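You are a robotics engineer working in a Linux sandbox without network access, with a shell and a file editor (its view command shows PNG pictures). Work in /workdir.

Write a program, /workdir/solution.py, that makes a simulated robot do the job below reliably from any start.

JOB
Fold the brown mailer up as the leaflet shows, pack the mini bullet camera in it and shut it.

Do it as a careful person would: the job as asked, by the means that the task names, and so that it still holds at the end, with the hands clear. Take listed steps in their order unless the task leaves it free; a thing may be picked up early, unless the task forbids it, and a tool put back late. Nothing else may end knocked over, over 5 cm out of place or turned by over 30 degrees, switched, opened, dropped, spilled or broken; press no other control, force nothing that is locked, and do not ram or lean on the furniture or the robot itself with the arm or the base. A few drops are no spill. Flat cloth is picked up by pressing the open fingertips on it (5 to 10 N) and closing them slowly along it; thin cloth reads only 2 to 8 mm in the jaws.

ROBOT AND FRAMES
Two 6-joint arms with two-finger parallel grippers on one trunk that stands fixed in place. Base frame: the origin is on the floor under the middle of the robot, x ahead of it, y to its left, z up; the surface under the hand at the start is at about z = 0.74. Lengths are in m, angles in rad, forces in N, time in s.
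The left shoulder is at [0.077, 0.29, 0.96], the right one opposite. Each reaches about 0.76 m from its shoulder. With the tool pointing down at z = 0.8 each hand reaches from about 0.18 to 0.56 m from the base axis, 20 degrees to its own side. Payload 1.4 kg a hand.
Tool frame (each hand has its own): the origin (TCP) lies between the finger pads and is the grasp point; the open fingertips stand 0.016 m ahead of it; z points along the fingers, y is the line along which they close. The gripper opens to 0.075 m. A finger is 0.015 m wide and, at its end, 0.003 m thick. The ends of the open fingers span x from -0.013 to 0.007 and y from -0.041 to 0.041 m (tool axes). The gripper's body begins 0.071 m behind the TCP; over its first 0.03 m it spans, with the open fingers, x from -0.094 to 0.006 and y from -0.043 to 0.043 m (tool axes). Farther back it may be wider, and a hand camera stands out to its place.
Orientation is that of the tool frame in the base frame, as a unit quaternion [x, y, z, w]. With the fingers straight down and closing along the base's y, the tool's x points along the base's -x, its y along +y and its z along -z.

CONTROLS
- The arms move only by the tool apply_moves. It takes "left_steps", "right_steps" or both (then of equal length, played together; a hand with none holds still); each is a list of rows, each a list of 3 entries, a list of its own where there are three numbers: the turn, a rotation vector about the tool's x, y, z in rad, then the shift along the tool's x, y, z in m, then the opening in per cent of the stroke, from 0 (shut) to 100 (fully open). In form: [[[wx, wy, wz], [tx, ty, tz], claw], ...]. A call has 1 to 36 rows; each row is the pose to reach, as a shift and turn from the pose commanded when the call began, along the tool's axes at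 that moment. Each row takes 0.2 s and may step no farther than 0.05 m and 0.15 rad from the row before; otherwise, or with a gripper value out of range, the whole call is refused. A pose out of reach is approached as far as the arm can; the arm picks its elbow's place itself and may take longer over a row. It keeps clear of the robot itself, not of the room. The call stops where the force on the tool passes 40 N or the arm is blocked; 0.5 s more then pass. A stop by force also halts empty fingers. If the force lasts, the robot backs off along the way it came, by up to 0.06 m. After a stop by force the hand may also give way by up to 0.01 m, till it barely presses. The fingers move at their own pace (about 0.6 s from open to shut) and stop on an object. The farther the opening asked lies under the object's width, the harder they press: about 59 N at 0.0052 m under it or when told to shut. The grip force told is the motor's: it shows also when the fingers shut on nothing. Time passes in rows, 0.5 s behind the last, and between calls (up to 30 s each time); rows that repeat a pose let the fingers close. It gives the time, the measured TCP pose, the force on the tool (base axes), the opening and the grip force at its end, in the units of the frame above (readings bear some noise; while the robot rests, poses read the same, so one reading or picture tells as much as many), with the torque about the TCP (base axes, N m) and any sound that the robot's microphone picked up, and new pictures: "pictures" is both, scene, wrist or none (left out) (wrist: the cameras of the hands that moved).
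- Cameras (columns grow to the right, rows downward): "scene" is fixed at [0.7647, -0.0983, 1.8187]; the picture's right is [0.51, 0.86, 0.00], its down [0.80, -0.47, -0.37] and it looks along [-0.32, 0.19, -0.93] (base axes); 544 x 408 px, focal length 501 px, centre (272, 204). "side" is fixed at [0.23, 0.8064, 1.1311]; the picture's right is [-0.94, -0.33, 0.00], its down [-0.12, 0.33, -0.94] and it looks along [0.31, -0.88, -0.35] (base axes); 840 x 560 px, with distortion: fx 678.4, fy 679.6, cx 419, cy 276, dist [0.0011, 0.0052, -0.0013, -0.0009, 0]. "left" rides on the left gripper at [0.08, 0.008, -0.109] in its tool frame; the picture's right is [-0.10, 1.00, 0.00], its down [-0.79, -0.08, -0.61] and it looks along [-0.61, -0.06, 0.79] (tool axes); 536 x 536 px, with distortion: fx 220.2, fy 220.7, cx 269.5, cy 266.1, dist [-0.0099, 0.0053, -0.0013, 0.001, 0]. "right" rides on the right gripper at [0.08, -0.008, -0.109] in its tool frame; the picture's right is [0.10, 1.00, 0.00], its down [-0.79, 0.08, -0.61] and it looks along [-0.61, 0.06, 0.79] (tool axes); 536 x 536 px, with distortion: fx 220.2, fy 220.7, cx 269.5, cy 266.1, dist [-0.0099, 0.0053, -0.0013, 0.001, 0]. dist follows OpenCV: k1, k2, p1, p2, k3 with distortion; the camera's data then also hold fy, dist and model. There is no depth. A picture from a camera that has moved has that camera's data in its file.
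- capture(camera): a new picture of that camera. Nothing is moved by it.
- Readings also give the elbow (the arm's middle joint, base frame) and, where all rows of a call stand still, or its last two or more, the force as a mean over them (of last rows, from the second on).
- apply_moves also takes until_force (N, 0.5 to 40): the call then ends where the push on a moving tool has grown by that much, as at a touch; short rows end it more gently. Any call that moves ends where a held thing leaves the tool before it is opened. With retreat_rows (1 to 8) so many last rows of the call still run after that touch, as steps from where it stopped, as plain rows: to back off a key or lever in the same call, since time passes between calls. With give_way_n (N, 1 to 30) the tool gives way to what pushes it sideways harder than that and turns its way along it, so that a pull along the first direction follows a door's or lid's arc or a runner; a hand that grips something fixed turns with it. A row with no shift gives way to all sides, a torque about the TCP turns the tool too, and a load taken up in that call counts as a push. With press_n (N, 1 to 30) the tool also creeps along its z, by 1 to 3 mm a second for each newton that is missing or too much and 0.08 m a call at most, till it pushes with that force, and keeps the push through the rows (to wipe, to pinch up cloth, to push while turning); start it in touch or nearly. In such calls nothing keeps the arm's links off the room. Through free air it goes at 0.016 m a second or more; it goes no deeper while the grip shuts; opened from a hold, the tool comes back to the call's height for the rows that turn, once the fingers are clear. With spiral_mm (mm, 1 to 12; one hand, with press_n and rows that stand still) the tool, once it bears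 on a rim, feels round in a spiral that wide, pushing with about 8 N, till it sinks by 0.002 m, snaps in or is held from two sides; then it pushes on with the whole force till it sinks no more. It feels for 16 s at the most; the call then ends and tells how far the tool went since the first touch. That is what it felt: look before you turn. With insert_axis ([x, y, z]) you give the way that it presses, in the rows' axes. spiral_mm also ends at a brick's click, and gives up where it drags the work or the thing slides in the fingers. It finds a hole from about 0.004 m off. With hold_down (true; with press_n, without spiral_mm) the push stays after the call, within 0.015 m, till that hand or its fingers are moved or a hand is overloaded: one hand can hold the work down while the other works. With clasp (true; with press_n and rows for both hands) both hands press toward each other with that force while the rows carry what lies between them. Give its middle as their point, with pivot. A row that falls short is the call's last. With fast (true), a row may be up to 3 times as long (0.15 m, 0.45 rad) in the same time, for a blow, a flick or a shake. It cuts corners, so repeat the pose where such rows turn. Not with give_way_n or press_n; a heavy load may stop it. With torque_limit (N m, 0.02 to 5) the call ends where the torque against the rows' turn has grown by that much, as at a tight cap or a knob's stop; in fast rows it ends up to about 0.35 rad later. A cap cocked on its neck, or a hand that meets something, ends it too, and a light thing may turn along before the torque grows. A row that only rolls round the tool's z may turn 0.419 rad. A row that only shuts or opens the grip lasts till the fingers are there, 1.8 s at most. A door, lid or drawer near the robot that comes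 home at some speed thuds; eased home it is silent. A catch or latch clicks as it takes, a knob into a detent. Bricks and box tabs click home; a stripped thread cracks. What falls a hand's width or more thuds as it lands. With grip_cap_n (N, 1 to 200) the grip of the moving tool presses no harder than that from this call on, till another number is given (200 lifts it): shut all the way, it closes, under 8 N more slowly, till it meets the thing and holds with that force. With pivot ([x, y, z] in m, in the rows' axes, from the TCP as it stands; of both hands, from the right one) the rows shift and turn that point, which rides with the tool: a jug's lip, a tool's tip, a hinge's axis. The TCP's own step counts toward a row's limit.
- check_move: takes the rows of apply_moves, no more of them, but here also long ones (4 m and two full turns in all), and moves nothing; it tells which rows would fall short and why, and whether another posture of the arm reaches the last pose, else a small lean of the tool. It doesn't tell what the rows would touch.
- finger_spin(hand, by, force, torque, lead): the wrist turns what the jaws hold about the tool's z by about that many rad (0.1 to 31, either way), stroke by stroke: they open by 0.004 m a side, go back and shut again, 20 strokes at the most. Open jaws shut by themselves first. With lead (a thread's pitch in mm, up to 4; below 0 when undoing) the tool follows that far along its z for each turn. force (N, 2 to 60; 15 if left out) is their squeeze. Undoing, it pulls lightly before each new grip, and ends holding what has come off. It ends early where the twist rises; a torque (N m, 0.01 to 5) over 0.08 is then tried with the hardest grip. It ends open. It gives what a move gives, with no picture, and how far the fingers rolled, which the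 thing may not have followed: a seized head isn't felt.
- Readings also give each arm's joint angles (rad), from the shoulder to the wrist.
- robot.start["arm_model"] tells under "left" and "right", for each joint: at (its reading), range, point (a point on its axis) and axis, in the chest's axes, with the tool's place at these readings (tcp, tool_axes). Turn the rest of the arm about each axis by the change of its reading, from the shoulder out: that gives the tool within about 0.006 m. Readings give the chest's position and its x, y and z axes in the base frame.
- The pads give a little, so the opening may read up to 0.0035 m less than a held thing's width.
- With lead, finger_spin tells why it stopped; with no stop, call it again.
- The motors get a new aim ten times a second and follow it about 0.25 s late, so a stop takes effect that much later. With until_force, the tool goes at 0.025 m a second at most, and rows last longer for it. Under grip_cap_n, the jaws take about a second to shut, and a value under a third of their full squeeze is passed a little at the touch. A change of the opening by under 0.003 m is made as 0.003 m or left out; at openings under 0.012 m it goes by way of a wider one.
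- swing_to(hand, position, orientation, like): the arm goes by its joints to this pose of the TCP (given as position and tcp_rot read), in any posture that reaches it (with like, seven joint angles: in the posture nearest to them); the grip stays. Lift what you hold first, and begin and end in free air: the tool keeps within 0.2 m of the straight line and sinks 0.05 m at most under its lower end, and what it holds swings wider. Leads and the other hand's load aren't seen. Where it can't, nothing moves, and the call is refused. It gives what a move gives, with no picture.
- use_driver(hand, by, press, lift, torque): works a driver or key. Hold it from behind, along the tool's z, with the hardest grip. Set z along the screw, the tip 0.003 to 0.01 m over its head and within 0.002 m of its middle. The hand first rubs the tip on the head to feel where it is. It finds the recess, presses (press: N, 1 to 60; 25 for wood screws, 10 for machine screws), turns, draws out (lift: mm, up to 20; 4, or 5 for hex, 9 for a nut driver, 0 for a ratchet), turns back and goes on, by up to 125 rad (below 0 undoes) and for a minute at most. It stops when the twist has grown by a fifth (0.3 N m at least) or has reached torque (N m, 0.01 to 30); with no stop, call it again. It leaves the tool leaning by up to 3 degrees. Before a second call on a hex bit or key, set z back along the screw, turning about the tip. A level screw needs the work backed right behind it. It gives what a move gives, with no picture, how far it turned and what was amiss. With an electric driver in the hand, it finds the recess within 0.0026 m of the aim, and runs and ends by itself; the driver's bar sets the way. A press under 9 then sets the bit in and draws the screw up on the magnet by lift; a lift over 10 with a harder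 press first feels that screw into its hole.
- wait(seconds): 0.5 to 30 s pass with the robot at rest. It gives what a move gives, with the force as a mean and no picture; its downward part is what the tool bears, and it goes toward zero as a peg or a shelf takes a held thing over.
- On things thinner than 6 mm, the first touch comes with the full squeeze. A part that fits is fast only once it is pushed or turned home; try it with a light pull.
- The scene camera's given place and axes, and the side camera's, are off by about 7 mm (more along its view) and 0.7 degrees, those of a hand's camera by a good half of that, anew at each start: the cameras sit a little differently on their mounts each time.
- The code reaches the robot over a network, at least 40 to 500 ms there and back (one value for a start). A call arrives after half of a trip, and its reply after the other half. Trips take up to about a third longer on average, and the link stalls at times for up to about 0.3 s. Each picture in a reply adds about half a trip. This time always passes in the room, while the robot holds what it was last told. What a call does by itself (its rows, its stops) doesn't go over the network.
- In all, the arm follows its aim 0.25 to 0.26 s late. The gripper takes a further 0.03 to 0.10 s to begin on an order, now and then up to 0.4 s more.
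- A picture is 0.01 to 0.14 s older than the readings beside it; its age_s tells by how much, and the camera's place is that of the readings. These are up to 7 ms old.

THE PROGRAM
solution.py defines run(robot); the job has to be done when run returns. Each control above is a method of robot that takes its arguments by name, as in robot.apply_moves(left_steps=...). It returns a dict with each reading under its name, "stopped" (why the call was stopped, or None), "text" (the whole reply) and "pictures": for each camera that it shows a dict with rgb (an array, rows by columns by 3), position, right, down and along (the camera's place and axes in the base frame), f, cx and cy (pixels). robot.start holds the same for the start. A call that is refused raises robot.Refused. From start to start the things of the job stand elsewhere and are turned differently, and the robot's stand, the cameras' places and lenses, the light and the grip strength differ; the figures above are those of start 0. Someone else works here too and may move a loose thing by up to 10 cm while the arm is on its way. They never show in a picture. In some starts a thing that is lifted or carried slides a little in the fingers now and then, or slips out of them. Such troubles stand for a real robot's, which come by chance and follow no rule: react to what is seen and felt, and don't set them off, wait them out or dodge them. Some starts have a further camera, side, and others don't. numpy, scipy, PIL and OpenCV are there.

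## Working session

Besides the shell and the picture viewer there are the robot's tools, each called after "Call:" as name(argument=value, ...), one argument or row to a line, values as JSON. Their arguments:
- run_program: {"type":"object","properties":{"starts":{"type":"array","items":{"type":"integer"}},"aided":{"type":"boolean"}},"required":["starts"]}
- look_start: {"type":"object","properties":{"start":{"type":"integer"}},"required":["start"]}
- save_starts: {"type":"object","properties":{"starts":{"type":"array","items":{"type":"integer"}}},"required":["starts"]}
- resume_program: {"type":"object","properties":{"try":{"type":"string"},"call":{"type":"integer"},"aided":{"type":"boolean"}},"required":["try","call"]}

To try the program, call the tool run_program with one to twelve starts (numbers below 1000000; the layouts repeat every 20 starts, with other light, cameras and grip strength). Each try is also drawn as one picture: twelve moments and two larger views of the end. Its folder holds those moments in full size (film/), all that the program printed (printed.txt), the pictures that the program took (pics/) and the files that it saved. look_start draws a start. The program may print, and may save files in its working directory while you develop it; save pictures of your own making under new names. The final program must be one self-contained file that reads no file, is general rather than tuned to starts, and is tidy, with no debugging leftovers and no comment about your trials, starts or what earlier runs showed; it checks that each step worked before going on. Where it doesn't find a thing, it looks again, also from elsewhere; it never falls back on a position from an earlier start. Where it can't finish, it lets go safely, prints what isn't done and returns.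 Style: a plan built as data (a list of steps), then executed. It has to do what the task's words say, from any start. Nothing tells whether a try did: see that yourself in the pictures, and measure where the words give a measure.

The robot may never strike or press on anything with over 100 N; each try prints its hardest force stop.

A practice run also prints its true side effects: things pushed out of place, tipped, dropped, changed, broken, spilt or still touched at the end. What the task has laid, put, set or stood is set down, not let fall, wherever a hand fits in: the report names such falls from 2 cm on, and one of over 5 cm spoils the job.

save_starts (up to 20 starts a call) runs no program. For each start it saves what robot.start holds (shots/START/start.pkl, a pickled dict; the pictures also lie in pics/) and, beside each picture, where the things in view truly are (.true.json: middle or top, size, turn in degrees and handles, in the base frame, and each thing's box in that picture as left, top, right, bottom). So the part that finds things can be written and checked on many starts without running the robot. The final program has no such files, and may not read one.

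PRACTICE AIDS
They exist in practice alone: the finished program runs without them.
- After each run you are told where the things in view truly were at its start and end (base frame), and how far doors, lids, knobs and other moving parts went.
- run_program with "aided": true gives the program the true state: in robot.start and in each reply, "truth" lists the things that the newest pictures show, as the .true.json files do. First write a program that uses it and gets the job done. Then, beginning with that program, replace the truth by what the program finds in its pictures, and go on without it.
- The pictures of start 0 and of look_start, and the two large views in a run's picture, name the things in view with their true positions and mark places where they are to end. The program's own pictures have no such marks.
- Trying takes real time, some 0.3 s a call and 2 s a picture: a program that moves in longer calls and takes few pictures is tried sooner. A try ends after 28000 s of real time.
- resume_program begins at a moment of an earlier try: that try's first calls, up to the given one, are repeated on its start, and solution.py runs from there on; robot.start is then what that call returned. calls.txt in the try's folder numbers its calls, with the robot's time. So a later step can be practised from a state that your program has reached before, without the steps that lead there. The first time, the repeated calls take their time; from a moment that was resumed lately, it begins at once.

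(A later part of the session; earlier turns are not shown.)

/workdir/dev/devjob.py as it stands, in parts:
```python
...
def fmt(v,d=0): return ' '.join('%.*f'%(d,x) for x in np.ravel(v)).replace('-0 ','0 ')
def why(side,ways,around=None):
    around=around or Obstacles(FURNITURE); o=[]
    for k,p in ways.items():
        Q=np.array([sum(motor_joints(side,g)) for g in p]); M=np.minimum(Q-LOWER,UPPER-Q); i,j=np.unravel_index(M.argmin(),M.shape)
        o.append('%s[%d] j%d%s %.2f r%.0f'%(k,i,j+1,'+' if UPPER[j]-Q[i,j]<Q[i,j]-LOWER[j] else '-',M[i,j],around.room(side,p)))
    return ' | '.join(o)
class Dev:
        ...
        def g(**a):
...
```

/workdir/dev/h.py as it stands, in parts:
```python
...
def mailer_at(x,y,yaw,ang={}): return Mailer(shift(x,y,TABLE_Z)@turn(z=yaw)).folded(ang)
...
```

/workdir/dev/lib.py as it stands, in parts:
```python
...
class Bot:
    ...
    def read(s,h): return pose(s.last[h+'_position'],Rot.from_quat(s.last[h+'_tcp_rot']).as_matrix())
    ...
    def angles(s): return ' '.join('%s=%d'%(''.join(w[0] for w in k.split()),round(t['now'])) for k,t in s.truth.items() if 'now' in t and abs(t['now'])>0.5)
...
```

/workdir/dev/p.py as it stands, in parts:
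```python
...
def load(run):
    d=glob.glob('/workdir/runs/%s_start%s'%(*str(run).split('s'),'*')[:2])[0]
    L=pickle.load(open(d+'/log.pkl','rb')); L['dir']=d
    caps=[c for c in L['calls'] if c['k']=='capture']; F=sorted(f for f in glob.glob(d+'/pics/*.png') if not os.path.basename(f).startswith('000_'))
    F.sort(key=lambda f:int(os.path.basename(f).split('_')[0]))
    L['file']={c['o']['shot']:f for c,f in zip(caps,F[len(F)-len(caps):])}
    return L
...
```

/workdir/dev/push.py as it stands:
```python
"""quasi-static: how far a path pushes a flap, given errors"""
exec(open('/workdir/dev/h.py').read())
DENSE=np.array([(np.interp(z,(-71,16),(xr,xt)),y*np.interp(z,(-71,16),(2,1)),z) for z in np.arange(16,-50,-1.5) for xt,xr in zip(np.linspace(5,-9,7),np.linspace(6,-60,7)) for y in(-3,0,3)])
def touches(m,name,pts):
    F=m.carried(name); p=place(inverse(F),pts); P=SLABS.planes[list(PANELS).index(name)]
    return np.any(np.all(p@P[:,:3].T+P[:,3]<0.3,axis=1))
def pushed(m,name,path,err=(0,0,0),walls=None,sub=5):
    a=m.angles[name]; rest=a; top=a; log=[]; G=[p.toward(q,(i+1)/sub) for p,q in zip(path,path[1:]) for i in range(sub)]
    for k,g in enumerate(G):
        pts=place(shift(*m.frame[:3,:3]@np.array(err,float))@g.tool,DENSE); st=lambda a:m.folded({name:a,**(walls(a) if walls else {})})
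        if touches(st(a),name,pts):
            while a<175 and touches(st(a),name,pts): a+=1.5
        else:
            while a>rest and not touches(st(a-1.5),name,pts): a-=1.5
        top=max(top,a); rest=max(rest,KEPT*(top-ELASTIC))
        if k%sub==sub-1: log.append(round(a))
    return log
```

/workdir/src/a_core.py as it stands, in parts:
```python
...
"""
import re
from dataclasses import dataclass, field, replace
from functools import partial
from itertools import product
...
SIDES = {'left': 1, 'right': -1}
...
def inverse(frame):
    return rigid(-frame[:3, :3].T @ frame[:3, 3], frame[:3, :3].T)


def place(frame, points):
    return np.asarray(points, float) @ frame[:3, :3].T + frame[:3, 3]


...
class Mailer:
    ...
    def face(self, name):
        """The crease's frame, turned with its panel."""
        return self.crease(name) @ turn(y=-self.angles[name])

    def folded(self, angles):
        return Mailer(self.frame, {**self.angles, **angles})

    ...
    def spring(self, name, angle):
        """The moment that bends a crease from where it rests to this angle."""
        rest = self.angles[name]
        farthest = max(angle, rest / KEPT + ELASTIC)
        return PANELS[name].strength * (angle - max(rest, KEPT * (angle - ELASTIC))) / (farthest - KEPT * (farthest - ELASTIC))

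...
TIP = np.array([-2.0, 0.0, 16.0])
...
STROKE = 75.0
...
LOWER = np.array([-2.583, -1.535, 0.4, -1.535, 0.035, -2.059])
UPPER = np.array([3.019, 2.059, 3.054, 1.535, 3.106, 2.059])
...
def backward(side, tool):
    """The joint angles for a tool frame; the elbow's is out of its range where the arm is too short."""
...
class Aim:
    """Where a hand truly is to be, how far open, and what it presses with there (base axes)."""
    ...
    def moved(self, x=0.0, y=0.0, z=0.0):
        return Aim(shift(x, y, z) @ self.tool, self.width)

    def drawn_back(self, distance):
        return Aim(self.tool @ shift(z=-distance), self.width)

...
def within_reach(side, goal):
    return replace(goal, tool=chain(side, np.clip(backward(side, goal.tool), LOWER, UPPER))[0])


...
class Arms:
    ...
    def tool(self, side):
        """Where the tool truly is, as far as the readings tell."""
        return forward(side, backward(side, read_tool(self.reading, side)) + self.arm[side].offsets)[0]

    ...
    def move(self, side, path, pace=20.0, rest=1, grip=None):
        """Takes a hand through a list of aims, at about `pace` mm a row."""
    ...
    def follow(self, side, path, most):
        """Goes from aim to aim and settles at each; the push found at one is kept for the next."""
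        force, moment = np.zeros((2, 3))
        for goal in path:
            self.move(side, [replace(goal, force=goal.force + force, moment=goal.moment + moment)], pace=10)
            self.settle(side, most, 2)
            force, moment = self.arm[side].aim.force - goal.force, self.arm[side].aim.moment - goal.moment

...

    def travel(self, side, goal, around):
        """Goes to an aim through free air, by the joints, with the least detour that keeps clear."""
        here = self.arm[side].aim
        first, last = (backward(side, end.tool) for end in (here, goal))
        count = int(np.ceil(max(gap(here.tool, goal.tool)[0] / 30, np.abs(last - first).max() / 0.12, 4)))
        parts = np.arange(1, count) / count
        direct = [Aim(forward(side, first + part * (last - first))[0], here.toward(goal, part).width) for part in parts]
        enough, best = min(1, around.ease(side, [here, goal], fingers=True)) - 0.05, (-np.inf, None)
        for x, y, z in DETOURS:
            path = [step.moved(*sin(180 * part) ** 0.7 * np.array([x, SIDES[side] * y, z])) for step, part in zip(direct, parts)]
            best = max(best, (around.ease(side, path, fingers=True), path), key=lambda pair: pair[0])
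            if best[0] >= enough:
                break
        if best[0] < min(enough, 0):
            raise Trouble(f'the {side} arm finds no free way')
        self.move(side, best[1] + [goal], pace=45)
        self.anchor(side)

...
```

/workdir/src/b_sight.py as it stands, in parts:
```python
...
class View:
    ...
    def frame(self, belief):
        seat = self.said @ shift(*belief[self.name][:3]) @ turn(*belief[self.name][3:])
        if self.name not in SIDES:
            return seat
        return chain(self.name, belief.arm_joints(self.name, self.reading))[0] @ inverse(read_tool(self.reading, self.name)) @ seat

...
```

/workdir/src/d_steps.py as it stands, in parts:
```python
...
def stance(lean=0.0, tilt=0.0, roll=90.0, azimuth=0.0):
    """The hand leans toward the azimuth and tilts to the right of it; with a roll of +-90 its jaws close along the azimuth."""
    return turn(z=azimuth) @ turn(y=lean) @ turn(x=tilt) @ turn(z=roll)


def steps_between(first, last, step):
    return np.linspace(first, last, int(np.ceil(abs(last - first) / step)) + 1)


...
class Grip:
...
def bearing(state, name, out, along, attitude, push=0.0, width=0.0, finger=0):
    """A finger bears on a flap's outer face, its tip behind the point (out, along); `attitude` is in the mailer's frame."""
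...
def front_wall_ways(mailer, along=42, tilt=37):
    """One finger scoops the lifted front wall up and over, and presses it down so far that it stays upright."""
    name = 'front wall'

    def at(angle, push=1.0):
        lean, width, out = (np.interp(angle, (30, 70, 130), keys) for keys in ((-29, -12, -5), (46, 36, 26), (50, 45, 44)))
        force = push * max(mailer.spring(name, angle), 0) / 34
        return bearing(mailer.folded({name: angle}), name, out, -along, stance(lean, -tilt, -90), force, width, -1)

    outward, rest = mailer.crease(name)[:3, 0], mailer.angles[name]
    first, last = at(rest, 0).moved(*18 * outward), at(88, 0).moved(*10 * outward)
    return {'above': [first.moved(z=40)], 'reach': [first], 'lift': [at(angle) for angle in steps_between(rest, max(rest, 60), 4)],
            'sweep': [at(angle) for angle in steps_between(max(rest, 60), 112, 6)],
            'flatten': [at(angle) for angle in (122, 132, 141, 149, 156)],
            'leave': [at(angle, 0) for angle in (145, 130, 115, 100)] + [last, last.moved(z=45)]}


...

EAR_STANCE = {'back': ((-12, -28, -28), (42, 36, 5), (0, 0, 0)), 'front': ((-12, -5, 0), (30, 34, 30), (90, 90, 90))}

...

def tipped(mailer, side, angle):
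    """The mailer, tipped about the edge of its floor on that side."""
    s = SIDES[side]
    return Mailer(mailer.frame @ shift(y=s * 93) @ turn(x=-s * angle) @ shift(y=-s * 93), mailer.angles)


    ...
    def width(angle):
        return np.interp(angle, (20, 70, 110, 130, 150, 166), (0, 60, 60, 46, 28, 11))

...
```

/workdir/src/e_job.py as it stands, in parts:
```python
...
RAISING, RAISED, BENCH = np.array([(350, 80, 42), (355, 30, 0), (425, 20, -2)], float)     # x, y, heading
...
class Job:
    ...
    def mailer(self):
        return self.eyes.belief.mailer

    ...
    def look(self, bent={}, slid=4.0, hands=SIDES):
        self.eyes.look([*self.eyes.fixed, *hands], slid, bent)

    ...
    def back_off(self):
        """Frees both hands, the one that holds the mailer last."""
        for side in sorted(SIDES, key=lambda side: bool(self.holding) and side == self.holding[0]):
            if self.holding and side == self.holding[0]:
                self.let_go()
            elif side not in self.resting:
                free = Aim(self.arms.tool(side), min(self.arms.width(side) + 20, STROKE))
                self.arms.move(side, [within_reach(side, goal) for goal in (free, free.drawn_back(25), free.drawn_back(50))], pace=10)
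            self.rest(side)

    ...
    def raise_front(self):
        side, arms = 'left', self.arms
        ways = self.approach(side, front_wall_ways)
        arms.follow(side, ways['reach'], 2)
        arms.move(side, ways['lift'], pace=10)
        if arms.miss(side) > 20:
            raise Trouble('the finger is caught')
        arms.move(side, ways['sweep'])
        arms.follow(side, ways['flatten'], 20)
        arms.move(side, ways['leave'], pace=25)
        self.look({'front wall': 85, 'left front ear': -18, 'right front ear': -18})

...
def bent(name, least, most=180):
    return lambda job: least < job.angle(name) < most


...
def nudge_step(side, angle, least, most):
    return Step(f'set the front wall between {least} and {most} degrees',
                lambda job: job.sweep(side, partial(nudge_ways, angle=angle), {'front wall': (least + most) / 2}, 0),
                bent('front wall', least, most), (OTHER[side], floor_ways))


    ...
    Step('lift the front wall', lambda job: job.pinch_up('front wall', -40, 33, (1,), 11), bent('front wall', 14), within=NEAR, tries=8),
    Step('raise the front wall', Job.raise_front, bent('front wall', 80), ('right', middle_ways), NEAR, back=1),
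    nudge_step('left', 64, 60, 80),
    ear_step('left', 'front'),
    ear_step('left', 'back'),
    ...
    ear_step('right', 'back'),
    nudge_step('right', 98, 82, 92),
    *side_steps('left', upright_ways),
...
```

```bash
cd /workdir && python3 - <<'E'
p='src/d_steps.py'; s=open(p).read()
a=s.index("EAR_STANCE ="); b=s.index("def tipped")
s=s[:a]+'''EAR = {  # at three angles of the ear: the hand's lean, tilt and roll, how far the wall gives, and the height of the push
    'back': [(-12, -28, -28), (42, 36, 5), (0, 0, 0), (74, 74, 56), (26, 23, 22)],
    'front': [(-12, -5, 0), (30, 34, 30), (90, 90, 90), (87, 87, 72), (18, 18, 22)]}


def ear_ways(mailer, side, wall, most):
    """Sweeps an ear round to the inner face of its wall, pushing low so that the wall gives little."""
    name, s, back = f'{side} {wall} ear', SIDES[side], 1 if wall == 'back' else -1
    rest = mailer.angles[name]

    def at(angle, push=True):
        lean, tilt, roll, upright, height = (np.interp(angle, (0, 60, 150), keys) for keys in EAR[wall])
        upright, height = (np.interp(angle - rest, (0, 20), pair) for pair in ((mailer.angles[f'{wall} wall'], upright), (height + 5 + 5 * back, height)))
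        state = mailer.folded({name: angle, f'{wall} wall': upright})
        return bearing(state, name, 36, s * back * (29.5 - height), stance(lean, -s * tilt, -s * roll), push * max(mailer.spring(name, angle), 0) / 28)

    first, last = at(rest), at(75, False)
    behind = first.moved(*-15 * mailer.face(name)[:3, 2])
    clear = last.moved(*mailer.frame[:3, 1] * s * 12)
    return {'above': [behind.drawn_back(70)], 'reach': [behind, first],
            'sweep': [at(angle) for angle in steps_between(rest, most, 10)[1:]],
            'leave': [at(angle, False) for angle in (135, 115, 95)] + [clear, clear.drawn_back(60)]}


'''+s[b:]
s=s.replace("for angle in (122, 132, 141, 149, 156)],","for angle in (122, 132, 140, 146)],")
s=s.replace("[at(angle, 0) for angle in (145, 130, 115, 100)] + [last, last.moved(z=45)]}","[at(angle, 0) for angle in (130, 115, 100)] + [last, last.moved(z=45)]}")
open(p,'w').write(s)
p='src/e_job.py'; s=open(p).read()
s=s.replace("arms.follow(side, ways['flatten'], 20)","arms.follow(side, ways['flatten'], 14)")
s=s.replace("self.look({'front wall': 85, 'left front ear': -18, 'right front ear': -18})","self.look({'front wall': 81, 'left front ear': -3, 'right front ear': -3})")
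s=s.replace("Job.raise_front, bent('front wall', 80)","Job.raise_front, bent('front wall', 74)")
s=s.replace("    nudge_step('left', 64, 60, 80),\n","")
s=s.replace("nudge_step('right', 98, 82, 92),","nudge_step('right', 95, 76, 92),")
s=s.replace("""                free = Aim(self.arms.tool(side), min(self.arms.width(side) + 20, STROKE))
                self.arms.move(side, [within_reach(side, goal) for goal in (free, free.drawn_back(25), free.drawn_back(50))], pace=10)
""","""                self.arms.withdraw(side)
""")
open(p,'w').write(s)
p='src/a_core.py'; s=open(p).read()
s=s.replace('''    def travel(self, side, goal, around):''','''    def withdraw(self, side):
        """Opens a hand a little and draws it back and up, as far as it will go."""
        free = Aim(self.tool(side), min(self.width(side) + 20, STROKE))
        for distance in (0, 20, 45):
            with suppress(Trouble):
                self.move(side, [within_reach(side, free.drawn_back(distance).moved(z=distance / 3))], pace=12)

    def travel(self, side, goal, around):''')
s=s.replace("import re\n","import re\nfrom contextlib import suppress\n")
s=s.replace("np.clip(backward(side, goal.tool), LOWER, UPPER))[0])","np.clip(backward(side, goal.tool), LOWER + 0.03, UPPER - 0.03))[0])")
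open(p,'w').write(s)
E
cat > /tmp/t6.py <<'E'
exec(open('/workdir/dev/push.py').read())
for wall,name,w0,tops,rest in [('back','right back ear',55,(55,70,84),0),('back','left back ear',62,(62,84),25),('front','left front ear',80,(80,92),-3)]:
  m=mailer_at(*BENCH,{'front wall':80,'back wall':60,wall+' wall':w0,name:rest}); I=inverse(m.frame); side=name.split()[0]
  w=ear_ways(m,side,wall,160 if wall=='back' else 148); P=w['reach']+w['sweep']
  print(name,[fmt(place(I@g.tool,TIP)) for g in P[::2]],why(side,w))
  for top in tops:
    for e in [(0,0,0),(4,-4,-3),(-4,4,5)]:
      print(top,e,pushed(m,name,P,e,lambda a:{wall+' wall':np.interp(a-rest,(0,12,75,110),(w0,top,top,55 if wall=='back' else 72))}))
E
python3 /tmp/t6.py; python3 - <<'E'
exec(open('/workdir/dev/p.py').read())
L=load('066s9'); print([c['o']['text'][-500:] for c in L['calls'] if c['n']==36], [c['o']['left_joint angles'] for c in L['calls'] if c['n'] in(34,35,36)])
E
```

```text
right back ear ['104 -126 11', '75 -128 25', '52 -126 28', '39 -119 30', '31 -108 33', '29 -94 36', '32 -83 37', '38 -71 36', '47 -62 32'] above[0] j5- 0.82 r101 | reach[0] j5- 0.85 r50 | sweep[0] j5- 0.87 r62 | leave[4] j3+ 0.84 r70
55 (0, 0, 0) [0, 18, 30, 39, 46, 56, 64, 74, 82, 92, 100, 110, 118, 129, 140, 150, 160]
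55 (4, -4, -3) [0, 9, 22, 30, 39, 48, 56, 66, 75, 86, 94, 105, 117, 129, 141, 154, 166]
55 (-4, 4, 5) [8, 27, 39, 46, 56, 64, 72, 80, 87, 96, 104, 111, 120, 128, 136, 147, 154]
70 (0, 0, 0) [0, 10, 24, 33, 44, 52, 62, 72, 81, 92, 100, 110, 118, 129, 140, 150, 160]
70 (4, -4, -3) [0, 4, 15, 26, 36, 44, 54, 63, 74, 86, 94, 105, 117, 129, 141, 154, 166]
70 (-4, 4, 5) [3, 15, 32, 40, 52, 62, 70, 78, 87, 96, 104, 111, 120, 128, 136, 147, 154]
84 (0, 0, 0) [0, 8, 15, 26, 36, 46, 58, 69, 80, 92, 100, 110, 118, 129, 140, 150, 160]
84 (4, -4, -3) [0, 4, 10, 18, 28, 38, 50, 60, 72, 84, 94, 106, 117, 129, 141, 154, 166]
84 (-4, 4, 5) [3, 9, 21, 33, 45, 57, 68, 76, 87, 98, 105, 111, 120, 128, 136, 147, 154]
left back ear ['78 134 28', '53 125 33', '36 117 31', '30 106 34', '29 93 36', '32 82 37', '38 71 36', '48 61 32'] above[0] j5- 0.83 r121 | reach[0] j5- 0.86 r70 | sweep[0] j5- 0.88 r64 | leave[4] j3+ 0.91 r70
62 (0, 0, 0) [26, 38, 49, 58, 67, 76, 85, 94, 103, 112, 121, 130, 140, 151, 160]
62 (4, -4, -3) [25, 38, 49, 60, 68, 79, 90, 102, 112, 121, 130, 140, 150, 160, 169]
62 (-4, 4, 5) [28, 40, 50, 56, 64, 72, 80, 88, 96, 104, 112, 121, 130, 139, 150]
84 (0, 0, 0) [26, 32, 40, 52, 62, 72, 84, 96, 108, 116, 124, 132, 140, 151, 160]
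84 (4, -4, -3) [25, 32, 40, 52, 64, 76, 90, 106, 115, 124, 132, 140, 150, 160, 169]
84 (-4, 4, 5) [26, 34, 42, 50, 60, 68, 78, 88, 98, 108, 116, 124, 132, 139, 150]
left front ear ['-79 125 15', '-57 126 19', '-45 125 20', '-35 121 20', '-27 113 21', '-22 103 24', '-21 91 27', '-24 79 29', '-32 68 30'] above[0] j3+ 0.60 r98 | reach[0] j3+ 0.59 r62 | sweep[0] j3+ 0.71 r59 | leave[4] j6- 0.66 r62
80 (0, 0, 0) [-2, 10, 22, 32, 40, 50, 57, 66, 75, 84, 93, 102, 110, 120, 129, 140, 148]
80 (4, -4, -3) [3, 20, 32, 40, 50, 57, 64, 74, 81, 90, 98, 106, 114, 122, 130, 140, 148]
80 (-4, 4, 5) [-3, 4, 15, 24, 33, 42, 50, 58, 68, 76, 87, 96, 105, 116, 126, 136, 148]
92 (0, 0, 0) [-2, 4, 14, 24, 33, 44, 52, 63, 72, 82, 93, 102, 110, 120, 129, 140, 148]
92 (4, -4, -3) [2, 10, 24, 34, 44, 52, 63, 72, 81, 90, 99, 106, 114, 122, 130, 140, 148]
92 (-4, 4, 5) [-3, 2, 8, 14, 24, 33, 44, 52, 63, 74, 86, 96, 105, 116, 126, 136, 148]
["0.07 rad)\nright_position: [0.3507, -0.3103, 0.9209]\nright_tcp_rot: [0.004, 1.0, 0.002, -0.02]\nright_contact_force: [0.1, -0.1, -0.1]\nright_ft_torque: [0.0, 0.01, 0.02]\nright_width: 0.0728\nright_grip_force: 0.1\nright_joint angles: [-0.033, 0.298, 0.0, 1.724, 1.159, 1.567, -0.024]\nright_elbow: [0.1582, -0.303, 1.2121]\nleft joints allow a turn about the tool's z of: [0.0, 0.0]\nchest position: [0.0001, -0.0, 0.96]\nchest axes: [[1.0, 0.0, 0.0001], [0.0, 1.0, 0.0], [-0.0001, 0.0, 1.0]]\nstops so far: 1"] [[0.552, 1.262, 0.0, 0.859, 1.513, 2.208, 1.012], [0.553, 1.297, 0.0, 0.815, 1.606, 2.253, 0.97], [0.553, 1.297, 0.0, 0.813, 1.599, 2.246, 0.979]]
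```

```bash
cd /workdir && wc -l src/*.py dev/*.py
```

```text
# Notes (dev only)
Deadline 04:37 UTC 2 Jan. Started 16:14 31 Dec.
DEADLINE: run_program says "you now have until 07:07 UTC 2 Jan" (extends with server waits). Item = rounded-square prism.
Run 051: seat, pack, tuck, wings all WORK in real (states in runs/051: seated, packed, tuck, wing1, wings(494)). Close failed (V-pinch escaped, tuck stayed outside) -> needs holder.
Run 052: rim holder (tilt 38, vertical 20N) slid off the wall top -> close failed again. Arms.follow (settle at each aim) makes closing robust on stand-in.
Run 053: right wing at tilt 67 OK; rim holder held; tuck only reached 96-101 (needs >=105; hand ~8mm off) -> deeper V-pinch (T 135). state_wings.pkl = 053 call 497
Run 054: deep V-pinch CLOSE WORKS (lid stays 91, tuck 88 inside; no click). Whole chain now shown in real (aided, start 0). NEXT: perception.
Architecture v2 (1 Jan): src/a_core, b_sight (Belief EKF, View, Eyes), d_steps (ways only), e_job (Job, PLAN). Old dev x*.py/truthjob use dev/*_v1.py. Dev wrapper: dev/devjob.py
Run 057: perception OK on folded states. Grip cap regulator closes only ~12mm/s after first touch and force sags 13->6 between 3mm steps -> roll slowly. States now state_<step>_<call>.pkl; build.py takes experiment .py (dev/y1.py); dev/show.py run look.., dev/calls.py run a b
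   486 src/a_core.py
   381 src/b_sight.py
   337 src/d_steps.py
   419 src/e_job.py
    18 dev/a3.py
    50 dev/a4.py
    19 dev/a5.py
   465 dev/a_core_v1.py
    24 dev/brief.py
    10 dev/build.py
     8 dev/calls.py
     9 dev/crop.py
   444 dev/d_steps_v1.py
   112 dev/devjob.py
    42 dev/dry.py
    14 dev/e1.py
    16 dev/e10.py
    23 dev/e11.py
    16 dev/e12.py
    19 dev/e13.py
    17 dev/e14.py
    11 dev/e15.py
    13 dev/e2.py
    14 dev/e3.py
    18 dev/e4.py
    16 dev/e5.py
    15 dev/e6.py
    19 dev/e7.py
    22 dev/e8.py
    13 dev/e9.py
    16 dev/g1.py
    13 dev/g2.py
    10 dev/g3.py
    20 dev/geo.py
    24 dev/h.py
    15 dev/kin0.py
    15 dev/lg.py
     7 dev/lg2.py
   125 dev/lib.py
   137 dev/lib1.py
    18 dev/mc.py
    14 dev/mont.py
     6 dev/off.py
    32 dev/p.py
    17 dev/push.py
     7 dev/show.py
   133 dev/sim.py
     9 dev/st.py
     9 dev/sum.py
     8 dev/t1.py
    65 dev/truthjob.py
    12 dev/vis.py
     8 dev/x1.py
    18 dev/x10.py
    12 dev/x11.py
    10 dev/x12.py
     5 dev/x13.py
    25 dev/x14.py
    30 dev/x15.py
    10 dev/x16.py
    53 dev/x17.py
     2 dev/x18.py
     4 dev/x19.py
     7 dev/x2.py
    12 dev/x3.py
    13 dev/x4.py
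    10 dev/x5.py
    17 dev/x6.py
     5 dev/x7.py
    12 dev/x8.py
     5 dev/x9.py
    15 dev/y1.py
  4055 total
```

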